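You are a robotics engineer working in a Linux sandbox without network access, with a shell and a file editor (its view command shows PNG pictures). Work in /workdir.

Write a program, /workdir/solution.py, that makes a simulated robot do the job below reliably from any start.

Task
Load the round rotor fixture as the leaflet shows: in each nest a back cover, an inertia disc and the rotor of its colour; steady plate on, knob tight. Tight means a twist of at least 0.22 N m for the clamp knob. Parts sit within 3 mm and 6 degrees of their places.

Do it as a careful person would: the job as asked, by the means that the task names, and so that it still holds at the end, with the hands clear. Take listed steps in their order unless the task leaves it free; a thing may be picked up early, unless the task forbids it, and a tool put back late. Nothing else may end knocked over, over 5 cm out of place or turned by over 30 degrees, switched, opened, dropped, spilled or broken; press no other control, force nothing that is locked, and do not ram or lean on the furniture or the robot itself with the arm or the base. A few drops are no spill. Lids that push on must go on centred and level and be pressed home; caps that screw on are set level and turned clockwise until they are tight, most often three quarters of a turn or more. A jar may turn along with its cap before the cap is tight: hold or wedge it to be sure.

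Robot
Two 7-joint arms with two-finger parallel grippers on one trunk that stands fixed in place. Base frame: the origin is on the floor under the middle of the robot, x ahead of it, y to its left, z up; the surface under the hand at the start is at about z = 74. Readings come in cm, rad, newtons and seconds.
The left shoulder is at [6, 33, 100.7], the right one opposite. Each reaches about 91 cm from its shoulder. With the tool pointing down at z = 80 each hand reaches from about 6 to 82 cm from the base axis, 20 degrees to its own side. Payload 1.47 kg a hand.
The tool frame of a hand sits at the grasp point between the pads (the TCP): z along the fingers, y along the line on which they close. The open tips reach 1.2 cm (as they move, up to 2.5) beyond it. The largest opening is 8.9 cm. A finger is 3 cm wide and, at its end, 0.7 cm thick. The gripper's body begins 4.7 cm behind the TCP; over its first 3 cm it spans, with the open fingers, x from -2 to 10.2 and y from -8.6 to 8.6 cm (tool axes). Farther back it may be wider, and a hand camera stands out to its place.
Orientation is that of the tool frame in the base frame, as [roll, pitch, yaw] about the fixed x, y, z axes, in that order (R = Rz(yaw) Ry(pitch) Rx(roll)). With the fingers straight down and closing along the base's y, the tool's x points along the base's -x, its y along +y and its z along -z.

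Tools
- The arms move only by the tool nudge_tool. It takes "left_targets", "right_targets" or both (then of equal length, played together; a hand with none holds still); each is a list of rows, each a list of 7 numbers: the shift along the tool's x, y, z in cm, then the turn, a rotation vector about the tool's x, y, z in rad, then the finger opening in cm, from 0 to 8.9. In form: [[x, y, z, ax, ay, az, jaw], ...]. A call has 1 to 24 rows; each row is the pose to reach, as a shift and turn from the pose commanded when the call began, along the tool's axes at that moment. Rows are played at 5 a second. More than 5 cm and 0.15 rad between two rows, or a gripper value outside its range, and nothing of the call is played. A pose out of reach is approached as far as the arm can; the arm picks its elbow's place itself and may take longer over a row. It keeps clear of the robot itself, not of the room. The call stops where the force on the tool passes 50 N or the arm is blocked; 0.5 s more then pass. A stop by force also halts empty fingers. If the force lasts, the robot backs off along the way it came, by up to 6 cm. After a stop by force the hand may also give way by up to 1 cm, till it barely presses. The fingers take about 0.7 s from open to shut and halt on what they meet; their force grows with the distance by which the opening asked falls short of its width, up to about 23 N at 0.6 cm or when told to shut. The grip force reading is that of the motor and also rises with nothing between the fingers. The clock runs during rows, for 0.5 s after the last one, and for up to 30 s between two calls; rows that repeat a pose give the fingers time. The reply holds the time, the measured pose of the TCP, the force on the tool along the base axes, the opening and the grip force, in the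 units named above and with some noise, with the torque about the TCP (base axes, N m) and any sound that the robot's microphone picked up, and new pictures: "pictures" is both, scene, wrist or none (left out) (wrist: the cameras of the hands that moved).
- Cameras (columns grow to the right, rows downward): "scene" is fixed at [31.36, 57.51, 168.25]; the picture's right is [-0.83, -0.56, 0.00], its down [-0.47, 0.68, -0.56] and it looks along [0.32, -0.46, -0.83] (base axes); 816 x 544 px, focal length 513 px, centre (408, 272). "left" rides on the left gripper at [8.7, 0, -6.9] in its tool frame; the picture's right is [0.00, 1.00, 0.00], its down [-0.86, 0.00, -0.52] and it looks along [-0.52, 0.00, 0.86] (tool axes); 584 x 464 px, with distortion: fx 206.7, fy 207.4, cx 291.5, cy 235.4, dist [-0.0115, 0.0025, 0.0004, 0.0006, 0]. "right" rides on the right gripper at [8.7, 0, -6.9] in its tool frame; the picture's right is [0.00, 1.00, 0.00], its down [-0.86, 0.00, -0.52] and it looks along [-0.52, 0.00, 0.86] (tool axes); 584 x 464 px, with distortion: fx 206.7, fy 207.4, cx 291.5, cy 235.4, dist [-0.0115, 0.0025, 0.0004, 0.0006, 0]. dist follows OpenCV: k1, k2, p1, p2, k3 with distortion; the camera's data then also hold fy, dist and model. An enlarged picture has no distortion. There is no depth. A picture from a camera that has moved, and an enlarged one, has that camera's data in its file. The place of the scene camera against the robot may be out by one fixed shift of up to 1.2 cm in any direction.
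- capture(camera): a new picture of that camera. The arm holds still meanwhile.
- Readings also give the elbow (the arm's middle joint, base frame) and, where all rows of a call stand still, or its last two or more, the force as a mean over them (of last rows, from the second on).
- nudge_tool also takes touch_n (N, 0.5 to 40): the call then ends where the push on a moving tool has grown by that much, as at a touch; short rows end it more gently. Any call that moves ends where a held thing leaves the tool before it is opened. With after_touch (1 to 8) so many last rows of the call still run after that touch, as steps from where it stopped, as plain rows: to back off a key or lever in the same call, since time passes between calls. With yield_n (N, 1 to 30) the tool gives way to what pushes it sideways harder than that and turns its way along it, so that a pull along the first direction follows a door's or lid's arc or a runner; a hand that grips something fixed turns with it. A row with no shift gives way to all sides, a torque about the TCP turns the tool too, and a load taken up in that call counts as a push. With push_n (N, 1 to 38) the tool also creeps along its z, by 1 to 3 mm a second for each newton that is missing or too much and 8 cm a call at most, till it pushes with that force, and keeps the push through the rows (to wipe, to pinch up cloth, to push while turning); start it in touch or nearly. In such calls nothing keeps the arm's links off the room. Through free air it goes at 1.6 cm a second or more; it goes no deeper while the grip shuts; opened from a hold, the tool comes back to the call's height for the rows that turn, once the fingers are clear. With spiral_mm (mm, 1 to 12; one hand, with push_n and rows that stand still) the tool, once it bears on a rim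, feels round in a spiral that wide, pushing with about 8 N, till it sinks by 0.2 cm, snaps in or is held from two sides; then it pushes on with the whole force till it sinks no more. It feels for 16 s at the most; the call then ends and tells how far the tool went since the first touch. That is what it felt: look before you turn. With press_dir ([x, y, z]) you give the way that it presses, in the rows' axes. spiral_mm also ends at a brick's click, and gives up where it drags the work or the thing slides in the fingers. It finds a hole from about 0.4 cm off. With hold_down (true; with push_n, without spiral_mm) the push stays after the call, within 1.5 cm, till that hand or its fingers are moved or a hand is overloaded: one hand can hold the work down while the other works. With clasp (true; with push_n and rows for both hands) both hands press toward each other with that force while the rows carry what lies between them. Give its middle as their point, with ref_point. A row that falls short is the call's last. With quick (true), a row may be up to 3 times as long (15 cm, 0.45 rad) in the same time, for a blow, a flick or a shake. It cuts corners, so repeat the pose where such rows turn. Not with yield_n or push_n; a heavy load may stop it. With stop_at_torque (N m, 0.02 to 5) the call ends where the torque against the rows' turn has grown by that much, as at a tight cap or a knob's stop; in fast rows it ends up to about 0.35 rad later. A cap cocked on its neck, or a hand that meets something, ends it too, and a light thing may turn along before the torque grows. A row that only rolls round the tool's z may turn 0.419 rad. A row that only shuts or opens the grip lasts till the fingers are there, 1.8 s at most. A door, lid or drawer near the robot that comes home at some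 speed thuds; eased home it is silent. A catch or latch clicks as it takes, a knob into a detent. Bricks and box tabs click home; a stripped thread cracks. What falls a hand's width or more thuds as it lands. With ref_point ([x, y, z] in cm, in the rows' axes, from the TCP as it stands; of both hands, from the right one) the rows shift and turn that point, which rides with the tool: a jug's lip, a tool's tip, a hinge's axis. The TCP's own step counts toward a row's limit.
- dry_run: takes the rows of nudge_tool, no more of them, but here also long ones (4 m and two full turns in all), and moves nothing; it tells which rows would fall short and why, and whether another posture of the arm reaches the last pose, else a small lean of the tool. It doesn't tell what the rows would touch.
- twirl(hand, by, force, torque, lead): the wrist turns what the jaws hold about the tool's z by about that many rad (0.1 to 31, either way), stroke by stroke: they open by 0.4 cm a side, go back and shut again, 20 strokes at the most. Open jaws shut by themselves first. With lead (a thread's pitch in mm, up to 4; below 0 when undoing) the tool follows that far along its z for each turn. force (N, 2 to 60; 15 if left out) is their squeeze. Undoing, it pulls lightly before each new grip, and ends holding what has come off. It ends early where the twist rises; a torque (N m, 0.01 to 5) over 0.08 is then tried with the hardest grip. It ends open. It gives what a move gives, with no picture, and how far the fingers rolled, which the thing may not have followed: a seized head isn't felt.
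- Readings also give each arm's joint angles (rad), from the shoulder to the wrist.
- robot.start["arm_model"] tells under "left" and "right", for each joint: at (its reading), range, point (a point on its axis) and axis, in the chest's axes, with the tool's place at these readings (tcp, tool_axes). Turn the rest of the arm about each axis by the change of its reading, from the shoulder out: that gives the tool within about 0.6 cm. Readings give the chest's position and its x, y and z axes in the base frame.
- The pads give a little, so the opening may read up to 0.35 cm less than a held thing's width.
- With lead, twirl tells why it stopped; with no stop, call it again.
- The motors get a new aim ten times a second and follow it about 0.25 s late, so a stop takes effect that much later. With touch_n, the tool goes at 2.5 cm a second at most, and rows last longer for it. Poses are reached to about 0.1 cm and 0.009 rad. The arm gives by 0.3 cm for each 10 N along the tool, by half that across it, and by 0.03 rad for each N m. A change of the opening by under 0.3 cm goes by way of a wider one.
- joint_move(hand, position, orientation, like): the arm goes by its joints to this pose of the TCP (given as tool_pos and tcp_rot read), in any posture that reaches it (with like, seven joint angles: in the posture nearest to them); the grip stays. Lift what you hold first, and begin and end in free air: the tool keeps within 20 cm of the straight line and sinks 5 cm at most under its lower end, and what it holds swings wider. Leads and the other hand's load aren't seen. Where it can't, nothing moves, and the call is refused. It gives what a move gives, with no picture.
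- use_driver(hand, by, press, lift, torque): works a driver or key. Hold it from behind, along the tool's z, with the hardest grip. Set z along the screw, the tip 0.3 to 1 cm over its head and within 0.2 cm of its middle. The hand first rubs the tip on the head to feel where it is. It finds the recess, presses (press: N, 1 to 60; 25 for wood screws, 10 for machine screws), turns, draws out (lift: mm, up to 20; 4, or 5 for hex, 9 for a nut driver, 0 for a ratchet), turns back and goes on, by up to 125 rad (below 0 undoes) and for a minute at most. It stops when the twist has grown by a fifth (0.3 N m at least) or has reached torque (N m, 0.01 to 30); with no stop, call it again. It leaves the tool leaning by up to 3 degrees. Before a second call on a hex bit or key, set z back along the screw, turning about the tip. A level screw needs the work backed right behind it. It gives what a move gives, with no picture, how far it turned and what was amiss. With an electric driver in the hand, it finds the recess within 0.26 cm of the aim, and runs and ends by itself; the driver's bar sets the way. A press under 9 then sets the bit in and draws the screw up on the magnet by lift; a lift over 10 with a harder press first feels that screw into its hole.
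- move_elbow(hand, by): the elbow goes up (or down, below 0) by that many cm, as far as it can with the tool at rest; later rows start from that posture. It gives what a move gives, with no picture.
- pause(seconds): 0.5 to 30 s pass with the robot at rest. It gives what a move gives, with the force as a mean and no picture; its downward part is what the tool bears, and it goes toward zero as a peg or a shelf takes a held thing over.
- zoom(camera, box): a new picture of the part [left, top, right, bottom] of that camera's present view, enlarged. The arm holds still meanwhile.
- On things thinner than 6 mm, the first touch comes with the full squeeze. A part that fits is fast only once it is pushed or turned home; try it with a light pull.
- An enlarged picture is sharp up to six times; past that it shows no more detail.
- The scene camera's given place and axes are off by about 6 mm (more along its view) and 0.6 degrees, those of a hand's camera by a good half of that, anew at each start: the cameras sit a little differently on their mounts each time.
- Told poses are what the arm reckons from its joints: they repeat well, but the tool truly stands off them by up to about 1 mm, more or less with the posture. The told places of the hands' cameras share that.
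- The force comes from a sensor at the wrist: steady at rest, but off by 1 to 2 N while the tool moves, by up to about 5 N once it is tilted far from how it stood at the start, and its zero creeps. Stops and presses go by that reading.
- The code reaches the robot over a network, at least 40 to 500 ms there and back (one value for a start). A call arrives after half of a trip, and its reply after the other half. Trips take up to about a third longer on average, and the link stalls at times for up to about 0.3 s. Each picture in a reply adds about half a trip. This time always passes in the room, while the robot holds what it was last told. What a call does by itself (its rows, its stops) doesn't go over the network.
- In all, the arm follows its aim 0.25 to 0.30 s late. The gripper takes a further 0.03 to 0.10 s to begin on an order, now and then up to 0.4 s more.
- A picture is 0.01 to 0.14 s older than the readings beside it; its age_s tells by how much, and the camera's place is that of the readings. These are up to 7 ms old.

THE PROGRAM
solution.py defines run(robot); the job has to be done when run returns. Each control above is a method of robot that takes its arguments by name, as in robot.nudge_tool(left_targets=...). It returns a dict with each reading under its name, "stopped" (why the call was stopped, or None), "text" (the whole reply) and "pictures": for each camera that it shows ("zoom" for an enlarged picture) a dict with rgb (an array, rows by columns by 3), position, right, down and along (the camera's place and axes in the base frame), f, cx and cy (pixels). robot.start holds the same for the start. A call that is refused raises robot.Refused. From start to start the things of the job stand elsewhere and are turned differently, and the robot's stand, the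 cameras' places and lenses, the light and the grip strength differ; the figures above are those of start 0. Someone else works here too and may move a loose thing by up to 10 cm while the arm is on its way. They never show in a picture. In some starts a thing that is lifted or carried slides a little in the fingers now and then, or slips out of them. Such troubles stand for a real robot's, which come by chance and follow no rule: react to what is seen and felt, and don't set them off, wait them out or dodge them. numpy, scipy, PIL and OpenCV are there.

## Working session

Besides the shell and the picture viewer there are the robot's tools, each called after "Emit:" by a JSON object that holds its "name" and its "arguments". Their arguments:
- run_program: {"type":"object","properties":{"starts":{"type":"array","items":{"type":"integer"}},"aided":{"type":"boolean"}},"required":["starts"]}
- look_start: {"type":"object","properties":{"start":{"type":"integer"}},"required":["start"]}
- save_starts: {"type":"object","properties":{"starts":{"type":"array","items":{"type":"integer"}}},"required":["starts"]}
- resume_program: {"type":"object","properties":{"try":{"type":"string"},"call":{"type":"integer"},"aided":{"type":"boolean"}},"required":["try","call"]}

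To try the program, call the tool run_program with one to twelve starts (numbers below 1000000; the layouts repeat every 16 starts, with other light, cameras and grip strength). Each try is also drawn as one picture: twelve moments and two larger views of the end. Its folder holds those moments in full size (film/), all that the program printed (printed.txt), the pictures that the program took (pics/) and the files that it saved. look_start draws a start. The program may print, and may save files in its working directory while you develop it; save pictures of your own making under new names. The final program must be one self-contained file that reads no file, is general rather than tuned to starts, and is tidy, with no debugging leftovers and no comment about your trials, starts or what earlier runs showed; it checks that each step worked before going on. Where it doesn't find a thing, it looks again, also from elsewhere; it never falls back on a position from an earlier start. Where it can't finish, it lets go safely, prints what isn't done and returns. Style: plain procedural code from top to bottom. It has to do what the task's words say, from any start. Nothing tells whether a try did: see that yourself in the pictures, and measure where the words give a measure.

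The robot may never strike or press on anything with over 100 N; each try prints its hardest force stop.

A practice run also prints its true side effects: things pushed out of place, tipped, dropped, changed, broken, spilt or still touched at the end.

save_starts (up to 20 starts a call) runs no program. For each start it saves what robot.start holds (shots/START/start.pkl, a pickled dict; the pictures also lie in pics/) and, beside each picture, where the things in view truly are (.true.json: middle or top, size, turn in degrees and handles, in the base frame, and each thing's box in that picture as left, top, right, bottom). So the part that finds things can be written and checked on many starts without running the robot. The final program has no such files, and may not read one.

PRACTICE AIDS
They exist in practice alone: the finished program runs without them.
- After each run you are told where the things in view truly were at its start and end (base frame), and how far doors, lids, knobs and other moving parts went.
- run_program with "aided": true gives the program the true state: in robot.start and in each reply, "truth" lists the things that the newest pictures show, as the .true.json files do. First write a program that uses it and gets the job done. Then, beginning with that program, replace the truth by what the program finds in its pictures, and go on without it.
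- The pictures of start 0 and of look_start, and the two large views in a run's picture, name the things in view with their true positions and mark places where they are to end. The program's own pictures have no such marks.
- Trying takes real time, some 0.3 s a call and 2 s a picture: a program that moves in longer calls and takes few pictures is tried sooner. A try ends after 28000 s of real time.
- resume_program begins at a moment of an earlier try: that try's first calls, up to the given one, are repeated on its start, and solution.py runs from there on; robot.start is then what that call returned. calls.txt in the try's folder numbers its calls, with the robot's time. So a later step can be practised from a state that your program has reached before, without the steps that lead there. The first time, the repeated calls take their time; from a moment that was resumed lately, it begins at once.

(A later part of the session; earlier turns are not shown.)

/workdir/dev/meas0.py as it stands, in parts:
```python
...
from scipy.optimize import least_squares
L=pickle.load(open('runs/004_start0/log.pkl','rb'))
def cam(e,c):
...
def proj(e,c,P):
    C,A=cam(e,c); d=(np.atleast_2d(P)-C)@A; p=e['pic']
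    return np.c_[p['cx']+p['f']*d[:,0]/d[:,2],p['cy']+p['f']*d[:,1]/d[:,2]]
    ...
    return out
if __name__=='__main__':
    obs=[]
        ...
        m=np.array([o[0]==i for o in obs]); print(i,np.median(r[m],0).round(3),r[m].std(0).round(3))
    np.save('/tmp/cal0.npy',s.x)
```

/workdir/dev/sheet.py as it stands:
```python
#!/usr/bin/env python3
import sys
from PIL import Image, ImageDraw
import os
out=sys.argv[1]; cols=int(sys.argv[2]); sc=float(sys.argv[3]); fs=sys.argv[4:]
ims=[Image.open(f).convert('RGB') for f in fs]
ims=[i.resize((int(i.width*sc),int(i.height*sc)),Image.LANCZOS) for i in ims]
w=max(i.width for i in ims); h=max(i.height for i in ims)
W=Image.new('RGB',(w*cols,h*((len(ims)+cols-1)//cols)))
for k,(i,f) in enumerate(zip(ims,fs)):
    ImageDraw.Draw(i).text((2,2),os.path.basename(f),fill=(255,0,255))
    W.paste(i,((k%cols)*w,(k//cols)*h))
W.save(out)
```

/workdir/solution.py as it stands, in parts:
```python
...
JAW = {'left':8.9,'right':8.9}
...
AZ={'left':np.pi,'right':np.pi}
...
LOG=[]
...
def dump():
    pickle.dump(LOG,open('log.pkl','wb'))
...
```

```bash
cd /workdir/runs/005_start0 && grep -v '^STOP' printed.txt | grep -v '^left t\|^hand\|^ left' | cut -c1-250 | head -34; fs=$(ls pics/*zoom.png); python3 ../../dev/sheet.py /tmp/a.png 3 1 $fs
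```

```text
touch left t 56.3 [41.95 19.92 75.27] az 0.1 z [ 0.     -0.0016 -1.    ] q [0.792, 0.197, -0.414, 2.566, 0.208, 0.401, 0.197] F [-0.3, -0.1, 0.4] gap 8.88 0.3
rest left t 57.6 [41.95 19.93 75.27] az 0.0 z [ 0.     -0.0016 -1.    ] q [0.792, 0.197, -0.414, 2.566, 0.208, 0.401, 0.195] F [-0.3, -0.1, 0.3] gap 8.88 0.0
time: 56.3
left_tool_pos: [41.95, 19.92, 75.27]
left_tcp_rot: [3.14, 0.0, 0.002]
left_ft_force: [-0.3, -0.1, 0.4]
left_wrist_torque: [0.01, -0.04, 0.0]
left_finger_gap: 8.88
left_finger_force: 0.3
left_joint angles: [0.792, 0.197, -0.414, 2.566, 0.208, 0.401, 0.197]
left_elbow: [14.8, 27.0, 128.51]
right_tool_pos: [45.02, -40.04, 112.09]
right_tcp_rot: [3.141, 0.0, 0.001]
right_ft_force: [0.3, -0.1, -0.2]
right_wrist_torque: [0.01, 0.05, 0.0]
right_finger_gap: 8.88
right_finger_force: 0.1
right_joint angles: [0.305, -0.286, -0.398, 1.868, -0.11, 1.539, -0.077]
right_elbow: [3.22, -36.01, 130.2]
left joints allow a turn about the tool's z of: [3.491, -3.491]
chest position: [0.01, 0.0, 100.71]
chest axes: [[1.0, 0.0, 0.0], [0.0, 1.0, 0.0], [0.0, 0.0, 1.0]]
stopped in row 17 (left hand): the force on the tool changed by as much as was asked; the commanded pose now lies on the row's line, as far along as the tool got ['stopped', 'text', 'time', 'left_tool_pos', 'left_tcp_rot', 'left_ft_force', 'left_wris
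touch left t 65.0 [42.01 19.96 75.84] az 0.0 z [-0.002  -0.0016 -1.    ] q [0.794, 0.178, -0.421, 2.566, 0.182, 0.421, 0.213] F [-0.7, 0.5, 1.7] gap 7.15 0.1
rest left t 66.3 [42.01 19.96 75.84] az 0.0 z [-0.002  -0.0016 -1.    ] q [0.794, 0.178, -0.421, 2.566, 0.182, 0.421, 0.213] F [-0.4, 0.0, 0.6] gap 7.15 0.1
touch left t 74.1 [41.97 20.03 76.21] az 0.0 z [-3.e-03  6.e-04 -1.e+00] q [0.794, 0.164, -0.424, 2.566, 0.164, 0.435, 0.225] F [-0.6, 0.2, 0.7] gap 5.68 0.1
rest left t 75.4 [41.98 20.02 76.21] az -0.1 z [-3.e-03  6.e-04 -1.e+00] q [0.794, 0.164, -0.424, 2.566, 0.164, 0.435, 0.225] F [-0.8, 0.1, 0.4] gap 5.68 0.0
touch left t 82.6 [42.06 19.91 76.43] az 0.2 z [-0.      0.0016 -1.    ] q [0.792, 0.157, -0.422, 2.564, 0.148, 0.438, 0.244] F [-0.5, -0.1, 0.4] gap 4.16 0.0
rest left t 83.8 [42.07 19.92 76.43] az 0.2 z [-0.      0.0016 -1.    ] q [0.792, 0.157, -0.422, 2.564, 0.148, 0.438, 0.244] F [-0.3, -0.2, 0.2] gap 4.16 0.0
touch left t 90.8 [41.99 20.03 76.52] az -0.1 z [-3.e-03  4.e-04 -1.e+00] q [0.787, 0.154, -0.421, 2.564, 0.148, 0.443, 0.236] F [-0.4, -0.2, 0.3] gap 3.16 0.0
rest left t 92.0 [42.01 20.02 76.52] az -0.1 z [-3.e-03  4.e-04 -1.e+00] q [0.787, 0.154, -0.421, 2.564, 0.148, 0.443, 0.236] F [-0.2, -0.2, 0.2] gap 3.16 0.0
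touch left t 99.1 [41.95 19.96 76.55] az -0.1 z [-0.     -0.0016 -1.    ] q [0.784, 0.15, -0.417, 2.567, 0.145, 0.44, 0.239] F [-0.2, 0.0, 0.4] gap 0.97 0.0
rest left t 100.3 [41.96 19.96 76.55] az 0.0 z [ 0.     -0.0016 -1.    ] q [0.784, 0.15, -0.415, 2.567, 0.147, 0.44, 0.239] F [-0.3, -0.1, 0.2] gap 0.97 0.0
post left t 112.5 [51.7   0.6  89.81] az -179.7 z [ 0.6427  0.002  -0.7661] q [1.438, 0.227, -0.791, 2.236, -0.97, 0.33, -1.564] F [-0.8, 0.6, 1.3] gap 0.97 0.0
```

View /tmp/a.png

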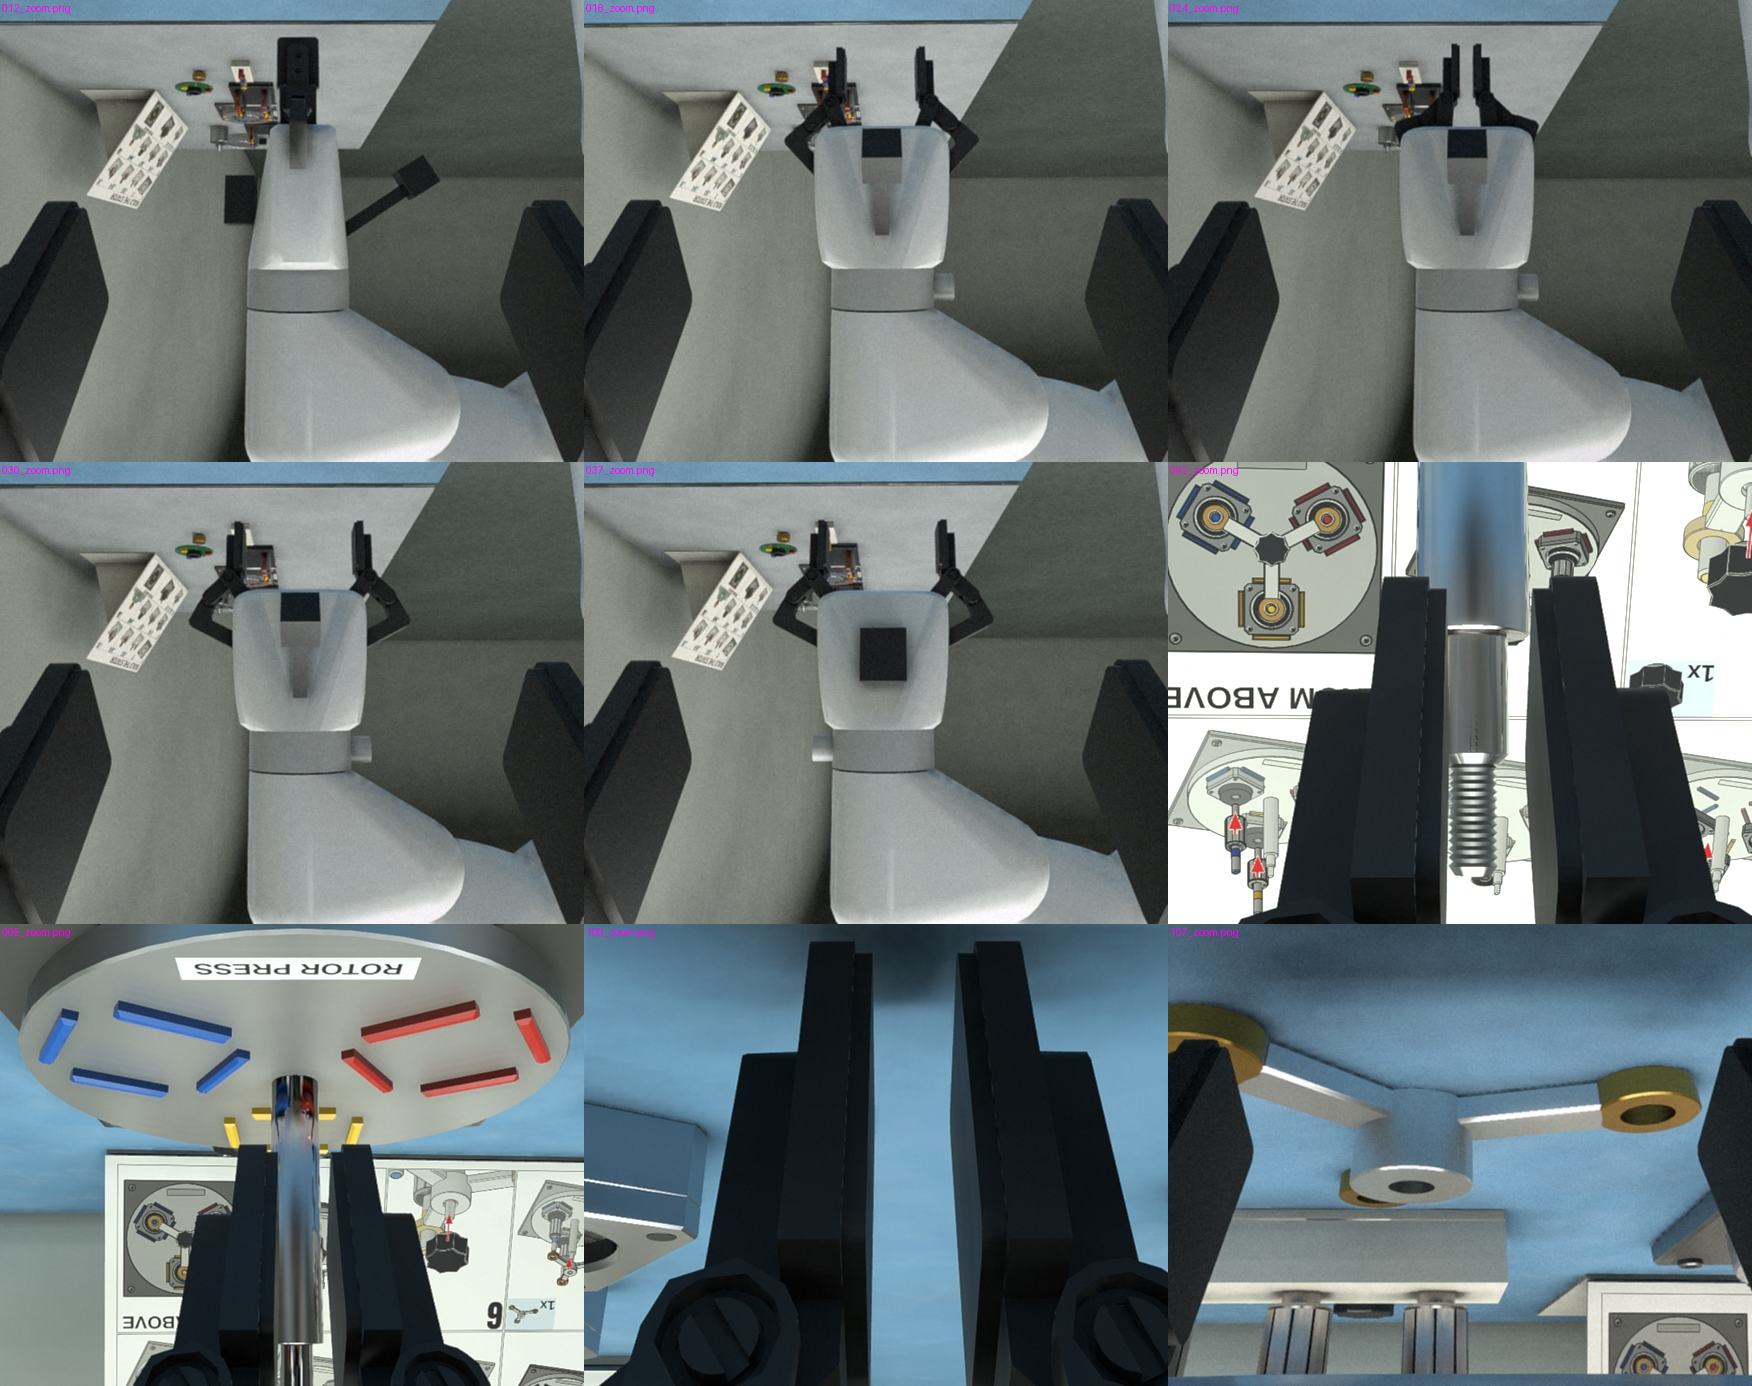

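```bash
cd /workdir && cat > dev/meas1.py <<'EOF'
import sys; sys.path.insert(0,'dev')
from meas0 import *
X=np.load('/tmp/cal0.npy'); CAL={'left':X[6:12],'right':X[12:18]}
L2=pickle.load(open('runs/005_start0/log.pkl','rb'))
def plane(e,o,u,v,ur,vr,res,grid=1.0):
    U,V=np.meshgrid(np.arange(ur[0],ur[1],res),np.arange(vr[1],vr[0],-res))
    P=np.array(o)+U[...,None]*np.array(u)+V[...,None]*np.array(v)
    uv=proj(e,CAL[e['h']],P.reshape(-1,3)).reshape(U.shape+(2,)).astype(np.float32)
    im=cv2.remap(e['pic']['rgb'],uv[...,0],uv[...,1],cv2.INTER_CUBIC)
    im=(255*(im/255.)**0.7).astype(np.uint8)
    g=im.copy()
    for a in np.arange(np.ceil(ur[0]/grid)*grid,ur[1],grid):
        x=int(round((a-ur[0])/res)); cv2.line(g,(x,0),(x,9999),(255,0,255),1); cv2.putText(im,'%g'%a,(x+1,10),0,0.35,(255,0,0))
    for a in np.arange(np.ceil(vr[0]/grid)*grid,vr[1],grid):
        y=int(round((vr[1]-a)/res)); cv2.line(g,(0,y),(9999,y),(255,0,255),1); cv2.putText(im,'%g'%a,(0,y-1),0,0.35,(255,0,0))
    return cv2.addWeighted(im,0.7,g,0.3,0)
def hs(ims,f):
    h=max(i.shape[0] for i in ims)
    cv2.imwrite(f,np.hstack([np.pad(i,((0,h-i.shape[0]),(0,4),(0,0))) for i in ims])[...,::-1])
if __name__=='__main__':
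    ims=[]
    for i in (0,1,2,3):
        e=L2[i]; p,R=e['other']
        ims.append(plane(e,p,R[:,0] if i==0 else R[:,1],-R[:,2],(-7,12) if i==0 else (-2,10),(-4,22),0.035))
    ims.append(plane(L2[5],[58.42,0.51,0],[0,1,0],[0,0,1],(-2,2),(84,92),0.011,0.5))
    hs(ims,'/tmp/a.png')
EOF
python3 dev/meas1.py
```

```text
(no output)
```

View /tmp/a.png

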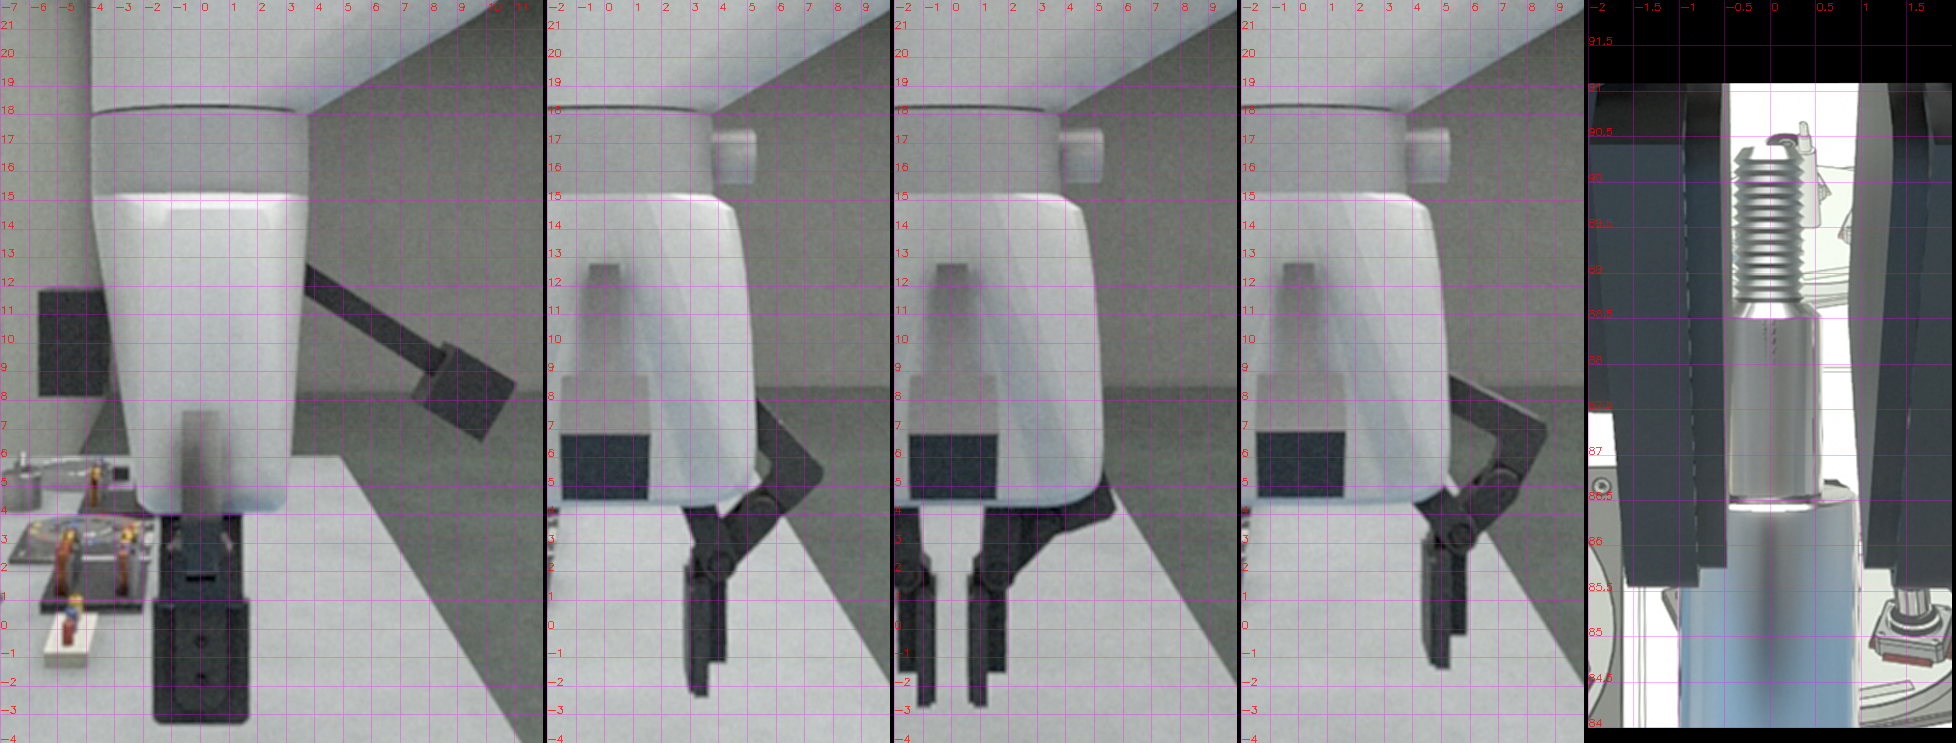

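```bash
cd /workdir && cat > dev/meas2.py <<'EOF'
import sys; sys.path.insert(0,'dev')
from meas1 import *
a=np.radians(-116); u=[np.cos(a),np.sin(a),0]; v=[-np.sin(a),np.cos(a),0]
ims=[plane(L[10],[55.7,33.1,75.8],u,v,(-3.2,3.2),(-3.2,3.2),0.011,0.5),plane(L[13],[55.7,33.1,75.8],u,v,(-3.2,3.2),(-3.2,3.2),0.011,0.5),
 plane(L[17],[33.9,33.3,75.4],u,v,(-2.4,2.4),(-2.4,2.4),0.011,0.5),plane(L[34],[77.3,-27.2,76.4],[1,0,0],[0,1,0],(-2.2,2.2),(-2.2,2.2),0.011,0.5)]
hs(ims,'/tmp/a.png')
a=np.radians(14); u=[np.cos(a),np.sin(a),0]; v=[-np.sin(a),np.cos(a),0]
ims=[plane(L[27],[50.9,-20.8,74.8],u,v,(-8,8),(-8,8),0.023,1),plane(L[30],[65.1,-28.3,0],[0,1,0],[0,0,1],(-8,8),(74,88),0.02,1),
  plane(L2[6],[58.42,0.51,0],[0,1,0],[0,0,1],(-4,4),(74,88),0.02,1)]
hs(ims,'/tmp/b.png')
print([(i,e['tag']) for i,e in enumerate(L)])
EOF
python3 dev/meas2.py
```

```text
[(0, 'fix'), (1, 'fix'), (2, 'fix'), (3, 'fix'), (4, 'fix'), (5, 'fix'), (6, 'fix'), (7, 'fix'), (8, 'fix'), (9, 'fix'), (10, 'cover'), (11, 'cover'), (12, 'cover'), (13, 'cover'), (14, 'cover'), (15, 'disc'), (16, 'disc'), (17, 'disc'), (18, 'disc'), (19, 'disc'), (20, 'fix'), (21, 'fix'), (22, 'fix'), (23, 'fix'), (24, 'plate'), (25, 'plate'), (26, 'plate'), (27, 'plate'), (28, 'plate'), (29, 'plate'), (30, 'rotor'), (31, 'rotor'), (32, 'rotor'), (33, 'rotor'), (34, 'knob'), (35, 'knob')]
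```

View /tmp/a.png

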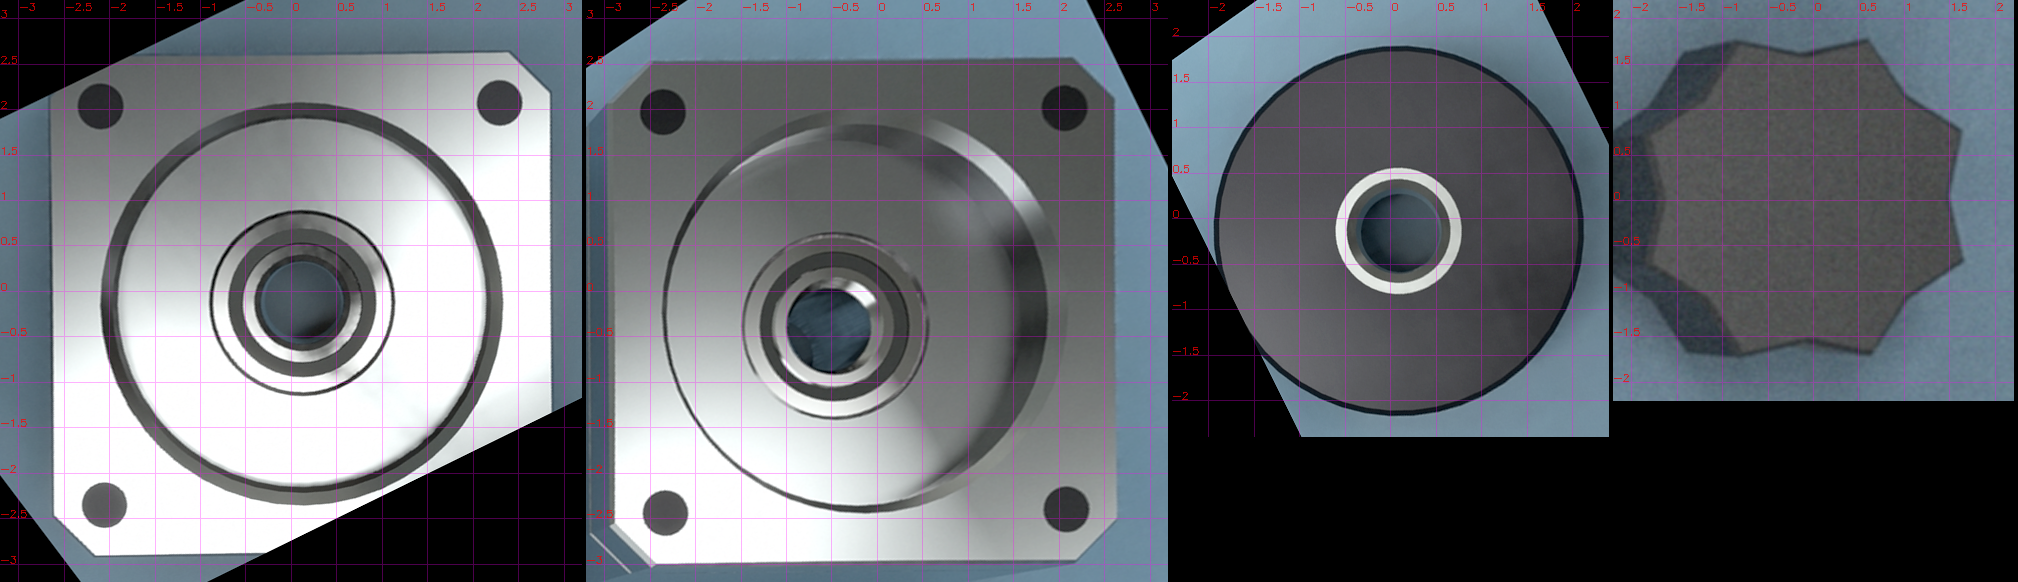

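View /tmp/b.png

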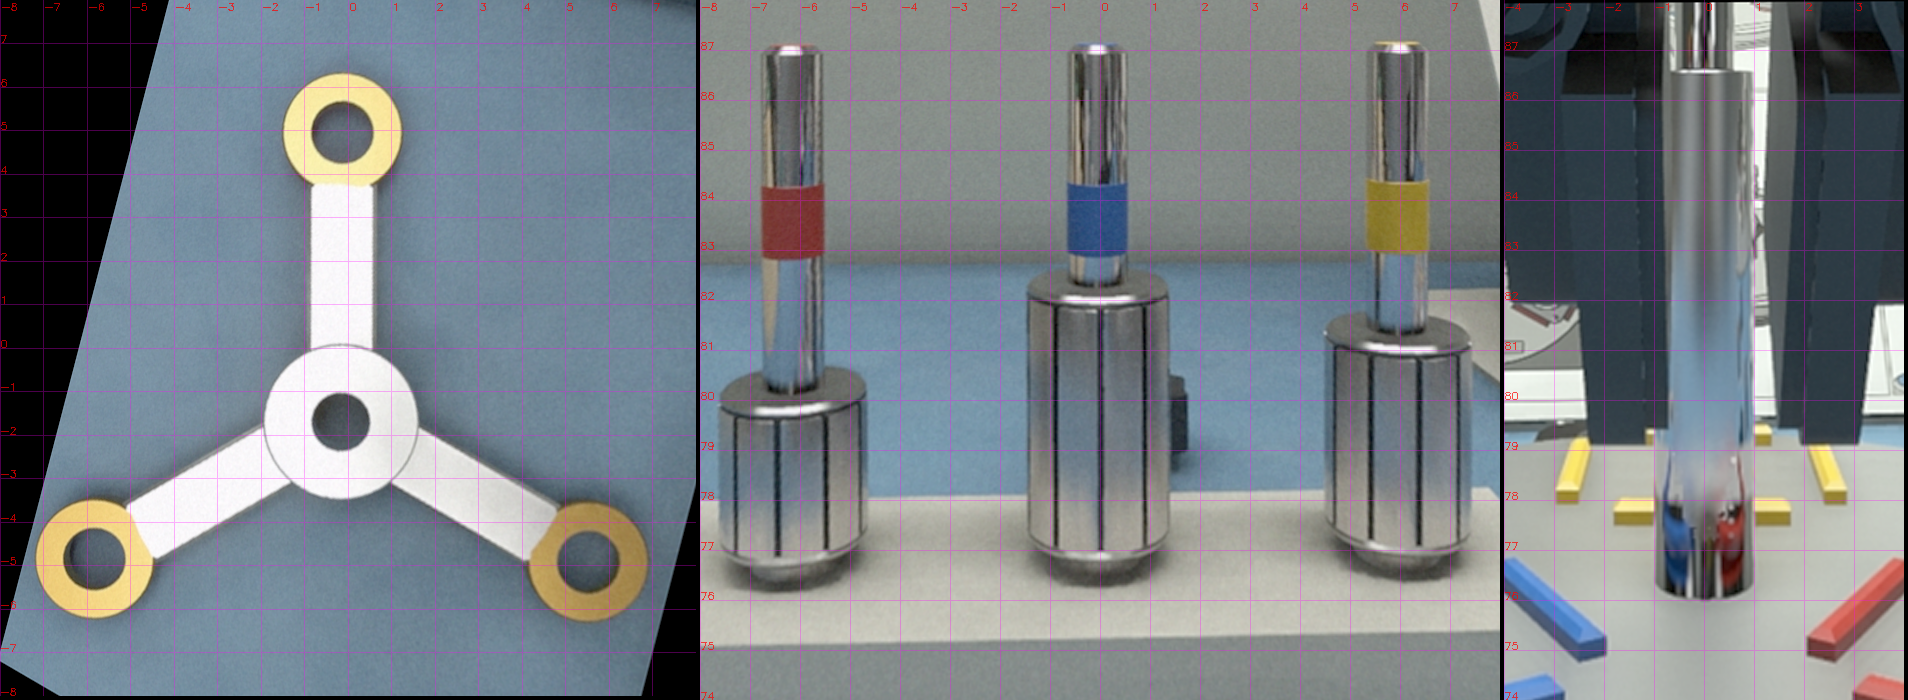

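```bash
cd /workdir && cat > dev/vis0.py <<'EOF'
import numpy as np, cv2, pickle
from scipy.spatial.transform import Rotation
from scipy.optimize import least_squares
DARK=np.array([-1,-1,-1])/3.; BRIGHT=-DARK
TINT={'yellow':np.array([.5,.5,-1.]),'red':np.array([1,-.5,-.5]),'blue':np.array([-.7,-.3,1.])}
WARM=np.array([1.,0,-1])
def turn(v): return Rotation.from_rotvec(v).as_matrix()
def mkcam(pic,c):
    A=np.array([pic['right'],pic['down'],pic['along']]).T
    U,_,V=np.linalg.svd(A); A=U@V
    return dict(C=pic['position']+A@c[:3],A=A@turn(c[3:6]),f=pic['f']*(1+(c[6] if len(c)>6 else 0)),c=np.array([pic['cx'],pic['cy']]),rgb=pic['rgb'])
def project(cam,P):
    d=(P-cam['C'])@cam['A']
    return cam['c']+cam['f']*d[...,:2]/d[...,2:]
def join(parts): return tuple(np.concatenate(x) for x in zip(*parts))
def line(a,b,w,n):
    a,b=np.array(a,float),np.array(b,float); s=np.linspace(0.08,0.92,n)[:,None]
    return a+s*(b-a),np.tile((b-a)/np.linalg.norm(b-a),(n,1)),np.tile(w,(n,1))
def arc(c,r,w,n,a0=0,a1=2*np.pi):
    a=a0+(a1-a0)*(np.arange(n)+.5)/n
    return np.array(c)+r*np.c_[np.cos(a),np.sin(a),0*a],np.c_[-np.sin(a),np.cos(a),0*a],np.tile(w,(n,1))
def sample(img,uv):
    uv=uv.astype(np.float32); sh=uv.shape[:-1]; uv=uv.reshape(sh[0],-1,2)
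    return cv2.remap(img,uv[...,0],uv[...,1],cv2.INTER_LINEAR,borderMode=cv2.BORDER_REPLICATE).reshape(sh+img.shape[2:])
def edges(cam,P,T,W,reach):
    uv=project(cam,P); t=project(cam,P+0.01*T)-uv; t/=np.linalg.norm(t,axis=1,keepdims=True)
    n=np.c_[-t[:,1],t[:,0]]
    s=np.arange(-reach-3,reach+3.1,0.5)
    img=cv2.GaussianBlur(cam['rgb'].astype(np.float32),(0,0),0.8)
    prof=sum(sample(img,uv[:,None]+s[None,:,None]*n[:,None]+k*t[:,None]) for k in (-1.5,0,1.5))/3
    lin=np.einsum('nsc,nc->ns',prof/(prof.mean(1,keepdims=True)+10),W)
    g=lin[:,:-4]-lin[:,4:]; s=s[2:-2]
    k=np.argmax((g*np.exp(-0.5*(s/reach)**2))[:,1:-1]*((g[:,1:-1]>=g[:,2:])&(g[:,1:-1]>=g[:,:-2])),1)+1
    i=np.arange(len(k)); a,b,c=g[i,k-1],g[i,k],g[i,k+1]
    off=s[k]+0.5*np.clip(0.5*(a-c)/(a-2*b+c-1e-9),-1,1)
    H,Wd=img.shape[:2]
    ok=(b>0.04)&(uv[:,0]>4)&(uv[:,1]>4)&(uv[:,0]<Wd-5)&(uv[:,1]<H-5)
    return uv+off[:,None]*n,n,ok
def place(m,x,y,z,a):
    R=turn([0,0,a]); return m[0]@R.T+[x,y,z],m[1]@R.T,m[2]
def overlay(cam,P,q=None,ok=None):
    im=cv2.resize((255*(cam['rgb']/255.)**.7).astype(np.uint8),None,fx=1,fy=1)
    for i,u in enumerate(project(cam,P)):
        cv2.circle(im,tuple(np.round(u).astype(int).tolist()),1,(0,255,0) if ok is None or ok[i] else (255,0,0),-1)
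    return im
def bundle(views,model,x0,prior,reaches=(12,6,3,2,2),names=None):
    """model(x,i)->(cam,(P,T,W))"""
    x=np.array(x0,float); x0=x.copy(); prior=np.array(prior,float)
    for reach in reaches:
        obs=[]
        for i in views:
            cam,m=model(x,i); obs.append(edges(cam,*m,reach))
        def res(x):
            r=[]
            for i,(q,n,ok) in zip(views,obs):
                cam,m=model(x,i); r.append((((project(cam,m[0])-q)*n).sum(1))[ok])
            return np.concatenate(r+[(x-x0)/prior*0.5])
        for it in range(3):
            r=res(x); J=np.stack([(res(x+1e-5*e)-r)/1e-5 for e in np.eye(len(x))],1)
            w=1/(1+(r/(reach/4))**2); w[-len(x):]=1
            x=x-np.linalg.solve(J.T@(J*w[:,None]),J.T@(w*r))
    r=res(x)[:-len(x)]
    print('median |r| px',np.median(abs(r)).round(3),'inl',(abs(r)<1).mean().round(2))
    return x,obs
EOF
cat > dev/meas3.py <<'EOF'
import sys; sys.path.insert(0,'dev')
from vis0 import *
L=pickle.load(open('runs/004_start0/log.pkl','rb'))+pickle.load(open('runs/005_start0/log.pkl','rb'))
X=np.load('/tmp/cal0.npy')
views=[i for i,e in enumerate(L) if e['tag']=='fix' and i not in (2,3)]+[36+6]
def ribs(eye,Rn,w,hl,hw,h1,h2,ch):
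    parts=[]
    for k,col in enumerate(('yellow','red','blue')):
        b=k*2*np.pi/3
        for j in range(4):
            R=turn([0,0,b+j*np.pi/2]); c=np.array([Rn*np.cos(b),Rn*np.sin(b),0])+R@[w,0,0]
            e=R.T@(eye-c)
            for s,(a,l,n) in enumerate(((hw,hl,8),(hl,hw,1),(hw,hl,8),(hl,hw,1))):
                Q=turn([0,0,s*np.pi/2]); ex=(Q.T@e); slope=(a-ex[0])/ex[2]
                cand=[(a,0),(a,h1),(a-ch,h2)]
                d,z=max(cand,key=lambda t:t[0]+slope*t[1])
                m=line([d,-l+ch*(n>1),z],[d,l-ch*(n>1),z],TINT[col],n) if n>1 else line([d,-0.01,z],[d,0.01,z],TINT[col],2)
                parts.append((m[0]@(R@Q).T+c,m[1]@(R@Q).T,m[2]))
    return join(parts)
nv=len(views)
def model(x,i):
    c=x[11:18] if L[i]['h']=='left' else x[18:25]
    cam=mkcam(L[i]['pic'],c); k=views.index(i); d=x[25+6*k:31+6*k]
    cam['C']=cam['C']+d[:3]; cam['A']=turn(d[3:])@cam['A']
    eye=turn([0,0,-x[3]])@(cam['C']-x[:3])
    return cam,place(ribs(eye,*x[4:11]),*x[:4])
x0=np.r_[58.42,0.51,76.4,0,6.6,3.2,2.0,0.22,0.25,0.4,0.15,X[6:12],0,X[12:18],0,np.zeros(6*nv)]
pr=np.r_[[1]*3,.1,[.3]*7,[1,1,1,.03,.03,.03,1e-5]*2,[.03,.03,.03,.0005,.0005,.0005]*nv]
x,obs=bundle(views,model,x0,pr,(5,3,2))
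np.set_printoptions(precision=4,suppress=True,linewidth=150)
print(x[:11]); print(x[11:25].reshape(2,7)); print(x[25:].reshape(-1,6))
np.save('/tmp/cal1.npy',x[11:25].reshape(2,7))
ims=[]
for i in (1,9,42):
    cam,m=model(x,i); ims.append(overlay(cam,m[0],None,obs[views.index(i)][2]))
cv2.imwrite('/tmp/a.png',np.hstack([i[:460] for i in ims])[...,::-1])
EOF
time python3 dev/meas3.py
```

```text
median |r| px 0.11 inl 0.99
[58.4117  0.5172 76.568  -0.0009  6.6045  3.1822  1.9766  0.2459  0.3271  0.5148  0.1592]
[[-0.2576 -0.2128  0.5166 -0.0037  0.0056 -0.0004  0.    ]
 [-0.1928  0.2577 -0.1771  0.0008 -0.0045  0.0052  0.    ]]
[[-0.0007  0.0166 -0.012   0.0002  0.0001 -0.0007]
 [-0.0285  0.039  -0.0245  0.0003  0.0003  0.0005]
 [ 0.0287  0.0332 -0.0409  0.0004 -0.0001  0.0002]
 [ 0.0239  0.0195 -0.0442  0.0002  0.0001  0.0004]
 [ 0.0015  0.0282 -0.0525  0.0002  0.0005 -0.    ]
 [ 0.0158  0.0264  0.0238 -0.0004  0.0001  0.0006]
 [-0.0015  0.0114  0.0027 -0.0002  0.0001  0.0003]
 [-0.0486 -0.0142  0.0928  0.     -0.0003 -0.0008]
 [-0.0079 -0.0247 -0.0188 -0.0003  0.0001  0.0002]
 [ 0.0011 -0.0441 -0.0094 -0.0004  0.0001  0.0001]
 [ 0.0054 -0.0572  0.0302 -0.0005 -0.0001 -0.0002]
 [ 0.0141 -0.0432 -0.0021 -0.0004 -0.     -0.0001]
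 [-0.0034  0.0092  0.0546  0.0004  0.0004 -0.0003]]
real	0m23.082s
user	0m23.752s
sys	0m0.264s
```

```bash
cd /workdir && cat > dev/lib1.py <<'EOF'
import numpy as np, pickle
from scipy.spatial.transform import Rotation as Rot
S={}; LOG=[]; JAW={'left':8.9,'right':8.9}; AZ={'left':-np.pi,'right':np.pi}; TL={'left':0,'right':0}
D=np.radians
def upd(r):
    for k,v in r.items():
        if k!='pictures': S[k]=v
    return r
def pose(h): return np.array(S[h+'_tool_pos'],float), Rot.from_euler('xyz', S[h+'_tcp_rot']).as_matrix()
def frame(az,t=0):
    c,s=np.cos(az),np.sin(az)
    return np.array([[c,s,0],[s,-c,0],[0,0,-1.0]])@Rot.from_rotvec([0,t,0]).as_matrix()
def go(robot,h,p,az=None,t=0,jaw=None,step=4.0,**kw):
    p=np.array(p,float); p0,_=pose(h); a0=AZ[h]; t0=TL[h]
    if az is None: az=a0
    if jaw is not None: JAW[h]=jaw
    n=max(1,int(np.ceil(max(np.linalg.norm(p-p0)/step,(abs(az-a0)+abs(t-t0))/0.13))))
    W=[(p0+(p-p0)*i/n,frame(a0+(az-a0)*i/n,t0+(t-t0)*i/n)) for i in range(1,n+1)]
    for k in range(0,n,22):
        q,R=pose(h)
        rows=[[float(x) for x in list(R.T@(a-q))+list(Rot.from_matrix(R.T@B).as_rotvec())+[JAW[h]]] for a,B in W[k:k+22]]
        r=upd(robot.nudge_tool(**{h+'_targets':rows},**kw))
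        if r['stopped']: print('STOP',r['stopped'][:70]); break
    AZ[h]=az; TL[h]=t
    return r
def fine(robot,h,p,az=None,t=0,jaw=None):
    go(robot,h,p,az,t,jaw); e0=pose(h)[0]-p
    go(robot,h,p,az,t); print('fine',e0.round(2),(pose(h)[0]-p).round(2))
def grip(robot,h,j):
    JAW[h]=j
    upd(robot.nudge_tool(**{h+'_targets':[[0,0,0,0,0,0,j]]*2})); rep(h,'grip')
def rep(h,tag=''):
    p,R=pose(h)
    print(tag,h,'t',S['time'],p,'az %.1f'%np.degrees(np.arctan2(R[1,0],R[0,0])),'z',R[:2,2].round(4),'q',np.round(S[h+'_joint angles'],2).tolist(),'F',S[h+'_ft_force'],S[h+'_wrist_torque'],'gap',S[h+'_finger_gap'],S[h+'_finger_force'])
def snap(robot,h,P,half,tag):
    p,R=pose(h); d=np.array(P)-p-R@[8.7,0,-6.9]
    z=d@R@[-0.517,0,0.856]; u=291.5+206.7*(d@R[:,1])/z; v=235.4+206.7*(d@R@[-0.856,0,-0.517])/z
    hw=max(half*206.7/z,49); hh=hw*464/584
    u=min(max(u,hw),584-hw); v=min(max(v,hh),464-hh)
    r=robot.zoom(camera=h,box=[int(u-hw),int(v-hh),int(u+hw),int(v+hh)])
    LOG.append(dict(tag=tag,h=h,p=p,R=R,pic=r['pictures']['zoom'],gap=S[h+'_finger_gap'],truth=r.get('truth')))
    pickle.dump(LOG,open('log.pkl','wb'))
    return r.get('truth')
def tip(g): return 1.26+np.sqrt(5.5**2-(3.546-(8.9-g)/2)**2)-4.204
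def u(a): return np.array([np.cos(a),np.sin(a),0])
Z=np.array([0,0,1.])
def near(tr,name,P):
    c=[t for t in tr if name in t['name']]
    t=min(c,key=lambda t:np.linalg.norm(np.array(t['centre'][:2])-P[:2])); print('truth',t)
    return np.r_[t['centre'][:2],0],D(t['yaw'])
EOF
cat dev/lib1.py - > solution.py <<'EOF'
def run(robot):
    upd(robot.start); h='left'
    F=np.array([58.41,0.52,0])
    go(robot,'right',[40,-45,105],0)
    go(robot,h,[45,20,100],0,jaw=1.0)
    for P in ([43,0.5,0],[51,0.5,0]):
        go(robot,h,P+Z*97,-np.pi if 0 else D(-150)); go(robot,h,P+Z*81,D(-180)); 
        go(robot,h,P+Z*76,step=0.15,touch_n=3); rep(h,'touch'); go(robot,h,P+Z*97)
    covers=[(66.7,22.5),(55.7,33.1),(60.7,43.3)]; discs=[(59.3,18.4),(33.9,33.3),(73.4,-2.6)]
    for k,a in enumerate((0,D(120),D(-120))):
        P=np.r_[covers[k],0]
        go(robot,h,P+Z*95,0,jaw=7.5); go(robot,h,P+Z*84,0)
        P,y=near(snap(robot,h,P+Z*75,6,'cover_pre'),'cover',P); y=(y+np.pi/4)%(np.pi/2)-np.pi/4
        go(robot,h,P+0.4*u(y)+Z*82,y); fine(robot,h,P+0.4*u(y)+Z*(74.7+tip(5.7)),y)
        grip(robot,h,4.8); snap(robot,h,P+Z*75.8,5,'cover_grip')
        go(robot,h,P+Z*96); rep(h,'lift')
        N=F+6.6*u(a)
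        go(robot,h,N+0.4*u(a)+Z*96,a); fine(robot,h,N+0.4*u(a)+Z*(77.1+1.2+tip(5.7)),a); rep(h,'over')
        snap(robot,h,N+Z*78.5,6,'cover_over')
        go(robot,h,N+0.4*u(a)+Z*78.5,step=0.15,touch_n=5); rep(h,'seat')
        grip(robot,h,6.7); go(robot,h,N+0.4*u(a)+Z*83); near(snap(robot,h,N+Z*78,6,'cover_set'),'cover',N)
        go(robot,h,N+0.4*u(a)+Z*96)
    for k,a in enumerate((0,D(120),D(-120))):
        P=np.r_[discs[k],0]; t=D(20) if k==2 else 0; y=D(-28) if k==2 else 0
        go(robot,h,P+Z*95,y,t,jaw=6.0); go(robot,h,P+Z*84,y,t)
        P,_=near(snap(robot,h,P+Z*75,6,'disc_pre'),'disc',P)
        R=frame(y,t); G=P+Z*(74.3+1.5*np.sin(t))-R[:,2]*tip(4.2)
        go(robot,h,G+Z*4,y,t); fine(robot,h,G,y,t)
        grip(robot,h,3.3); snap(robot,h,P+Z*75.4,4,'disc_grip')
        go(robot,h,P+Z*96,y,t); rep(h,'lift')
        if k==2:
            P=np.array([50,22.,0]); go(robot,h,P+Z*96,y,t); G=P+Z*(74.3+1.5*np.sin(t))-R[:,2]*tip(4.2)
            go(robot,h,G+Z*1,y,t); go(robot,h,G-Z*1,y,t,step=0.15,touch_n=4); rep(h,'seat'); grip(robot,h,6.0); go(robot,h,P+Z*84,y,0)
            P,_=near(snap(robot,h,P+Z*75,6,'disc_pre'),'disc',P)
            fine(robot,h,P+Z*(74.7+tip(4.2)),y); grip(robot,h,3.3); go(robot,h,P+Z*96); off=0.7
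        else:
            go(robot,h,P+Z*80); go(robot,h,P+Z*76,step=0.15,touch_n=4); grip(robot,h,6.0); fine(robot,h,P+Z*(74.7+tip(4.2)),y); grip(robot,h,3.3); go(robot,h,P+Z*96)
        N=F+6.6*u(a)
        go(robot,h,N+Z*96,a); fine(robot,h,N+Z*(78.2+0.7+0.6+tip(4.2)),a); rep(h,'over')
        snap(robot,h,N+Z*79,5,'disc_over')
        go(robot,h,N+Z*79.5,step=0.15,touch_n=5); rep(h,'seat')
        grip(robot,h,5.2); go(robot,h,N+Z*84); near(snap(robot,h,N+Z*78.5,5,'disc_set'),'disc',N)
        go(robot,h,N+Z*96)
    go(robot,h,[40,35,105],0)
    h='right'
    for name,P,a in (('yellow',(65.3,-22.3),0),('red',(64.9,-34.3),D(120)),('blue',(65.1,-28.3),D(-120))):
        P=np.r_[P,0]
        go(robot,h,P+Z*96,0,jaw=3.5)
        P,_=near(snap(robot,h,P+Z*84,8,'rotor_pre'),name,P)
        go(robot,h,P+Z*91); fine(robot,h,P+Z*87); grip(robot,h,0.3); snap(robot,h,P+Z*81,7,'rotor_grip')
        go(robot,h,P+Z*91,step=0.5); rep(h,'lift'); go(robot,h,P+Z*104 if name!='yellow' else P+Z*100)
        snap(robot,h,pose(h)[0]-Z*6,7,'rotor_air')
        N=F+6.6*u(a); az=a/1.0
        if name=='yellow': go(robot,h,N+Z*96,az)
        else: go(robot,h,N+Z*104,az)
        fine(robot,h,N+Z*92.2,az); rep(h,'over')
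        snap(robot,h,N+Z*82,7,'rotor_over')
        go(robot,h,N+Z*88,step=0.15,touch_n=8); rep(h,'seat')
        grip(robot,h,3.0); go(robot,h,N+Z*96); near(snap(robot,h,N+Z*84,8,'rotor_set'),name,N)
    P=np.array([50.9,-20.8,0])
    go(robot,h,P+Z*96,0,jaw=5.0); go(robot,h,P+Z*85)
    snap(robot,h,P+Z*75,10,'plate_pre')
EOF
```

```text
(no output)
```

Emit:
{"name": "run_program", "arguments": {"starts": [0], "aided": true}}

```text
start 0: the program crashed; ended at 185 s after 112 calls; force stops 0; side effects: none; picture: runs/006_start0/film.png
truly, at the start (base frame, cm): small back cover middle [66.7, 22.5, 74.9], turned -89.0 degrees; small inertia disc middle [73.4, -2.6, 74.7], turned -49.0 degrees; red banded short rotor middle [64.9, -34.3, 80.8], turned -92.0 degrees; small back cover middle [55.7, 33.1, 74.9], turned -116.0 degrees; small inertia disc middle [59.3, 18.4, 74.7], turned -73.0 degrees; yellow banded short rotor middle [65.3, -22.3, 80.8], turned -92.0 degrees; small back cover middle [60.7, 43.3, 74.9], turned -56.0 degrees; small inertia disc middle [33.9, 33.3, 74.7], turned 99.0 degrees; blue banded short rotor middle [65.1, -28.3, 80.8], turned -92.0 degrees; steady plate middle [50.9, -20.8, 75.1], turned 14.0 degrees; clamp knob middle [77.3, -27.2, 75.2], turned -112.0 degrees
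truly, at the end (base frame, cm): small back cover middle [65.0, 0.5, 77.5], turned -90.0 degrees; small inertia disc middle [73.4, -2.6, 74.7], turned -49.0 degrees; red banded short rotor middle [64.9, -34.3, 80.8], turned -92.0 degrees; small back cover middle [55.2, 6.2, 77.5], turned 30.0 degrees; small inertia disc middle [64.9, 0.5, 78.8], turned -72.0 degrees; yellow banded short rotor middle [65.3, -22.3, 80.8], turned -92.0 degrees; small back cover middle [55.2, -5.1, 77.5], turned 150.0 degrees; small inertia disc middle [42.8, 22.0, 74.7], turned 148.0 degrees; blue banded short rotor middle [65.1, -28.3, 80.8], turned -92.0 degrees; steady plate middle [50.9, -20.8, 75.1], turned 14.0 degrees; clamp knob middle [77.3, -27.2, 75.2], turned -112.0 degrees; short rotor holder middle [65.1, -28.3, 75.4], turned -92.0 degrees; rotor fixture leaflet middle [89.2, 7.1, 87.3], turned -94.0 degrees
0.0 z [0.002  0.0006] q [0.74, 0.92, -0.4, 1.17, 0.35, 1.11, 0.34] F [0.5, -0.4, 0.7] [0.04, -0.03, 0.01] gap 4.2 18.5
grip left t 153.9 [64.93  0.52 81.31] az 0.0 z [0.002  0.0006] q [0.75, 0.92, -0.4, 1.18, 0.35, 1.11, 0.34] F [-0.1, -0.4, 0.1] [0.06, -0.01, 0.0] gap 5.24 0.0
truth {'name': 'small inertia disc', 'centre': [64.9, 0.5, 78.8], 'size': [4.2, 4.2, 1.4], 'yaw': -72.0, 'tilt': 6, 'foot_top_z': [77.8, 79.8]}
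truth {'name': 'small inertia disc', 'centre': [33.9, 33.3, 74.7], 'size': [4.2, 4.2, 1.4], 'yaw': 99.0, 'tilt': 0, 'foot_top_z': [74.0, 75.4]}
fine [-0.02  0.01 -0.01] [-0.02  0.   -0.03]
grip left t 167.9 [33.9  33.32 76.71] az 0.0 z [-0.002  -0.0036] q [0.74, -0.22, -0.87, 2.91, -0.42, 0.41, 0.28] F [0.0, -0.2, -0.2] [0.04, -0.02, 0.01] gap 4.16 22.6
STOP stopped in row 5 (left hand): the held thing left the tool; the comman
lift left t 170.2 [33.79 33.24 96.04] az 0.3 z [0.005  0.0056] q [0.63, -0.8, -0.53, 2.63, -0.4, 1.26, 0.38] F [-0.5, -0.2, 0.0] [0.03, -0.09, 0.01] gap 3.23 0.1
STOP stopped in row 16 (left hand): the force on the tool changed by as muc
grip left t 177.3 [33.96 33.3  77.88] az 0.4 z [-0.      0.0004] q [0.7, -0.28, -0.83, 2.9, -0.47, 0.48, 0.32] F [-0.2, -0.4, -0.2] [0.07, -0.04, 0.01] gap 5.96 0.1
fine [-0.02 -0.06  0.03] [ 0.01  0.09 -0.07]
grip left t 180.3 [33.92 33.39 77.06] az -0.1 z [ 0.001  -0.0004] q [0.73, -0.24, -0.86, 2.91, -0.44, 0.43, 0.29] F [0.4, 0.3, 0.3] [0.01, -0.03, 0.02] gap 4.16 19.8
STOP stopped in row 13 (left hand): the held thing left the tool; the comma
Traceback (most recent call last):
  File "solution.py", line 89, in run
    go(robot,h,N+Z*96,a); fine(robot,h,N+Z*(78.2+0.7+0.6+tip(4.2)),a); rep(h,'over')
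                          ~~~~^^^^^^^^^^^^^^^^^^^^^^^^^^^^^^^^^^^^^^^
  File "solution.py", line 27, in fine
    go(robot,h,p,az,t,jaw); e0=pose(h)[0]-p
    ~~^^^^^^^^^^^^^^^^^^^^
  File "solution.py", line 22, in go
    r=upd(robot.nudge_tool(**{h+'_targets':rows},**kw))
          ~~~~~~~~~~~~~~~~^^^^^^^^^^^^^^^^^^^^^^^^^^^^
Refused: row 1 steps farther than a row can; nothing moved
```

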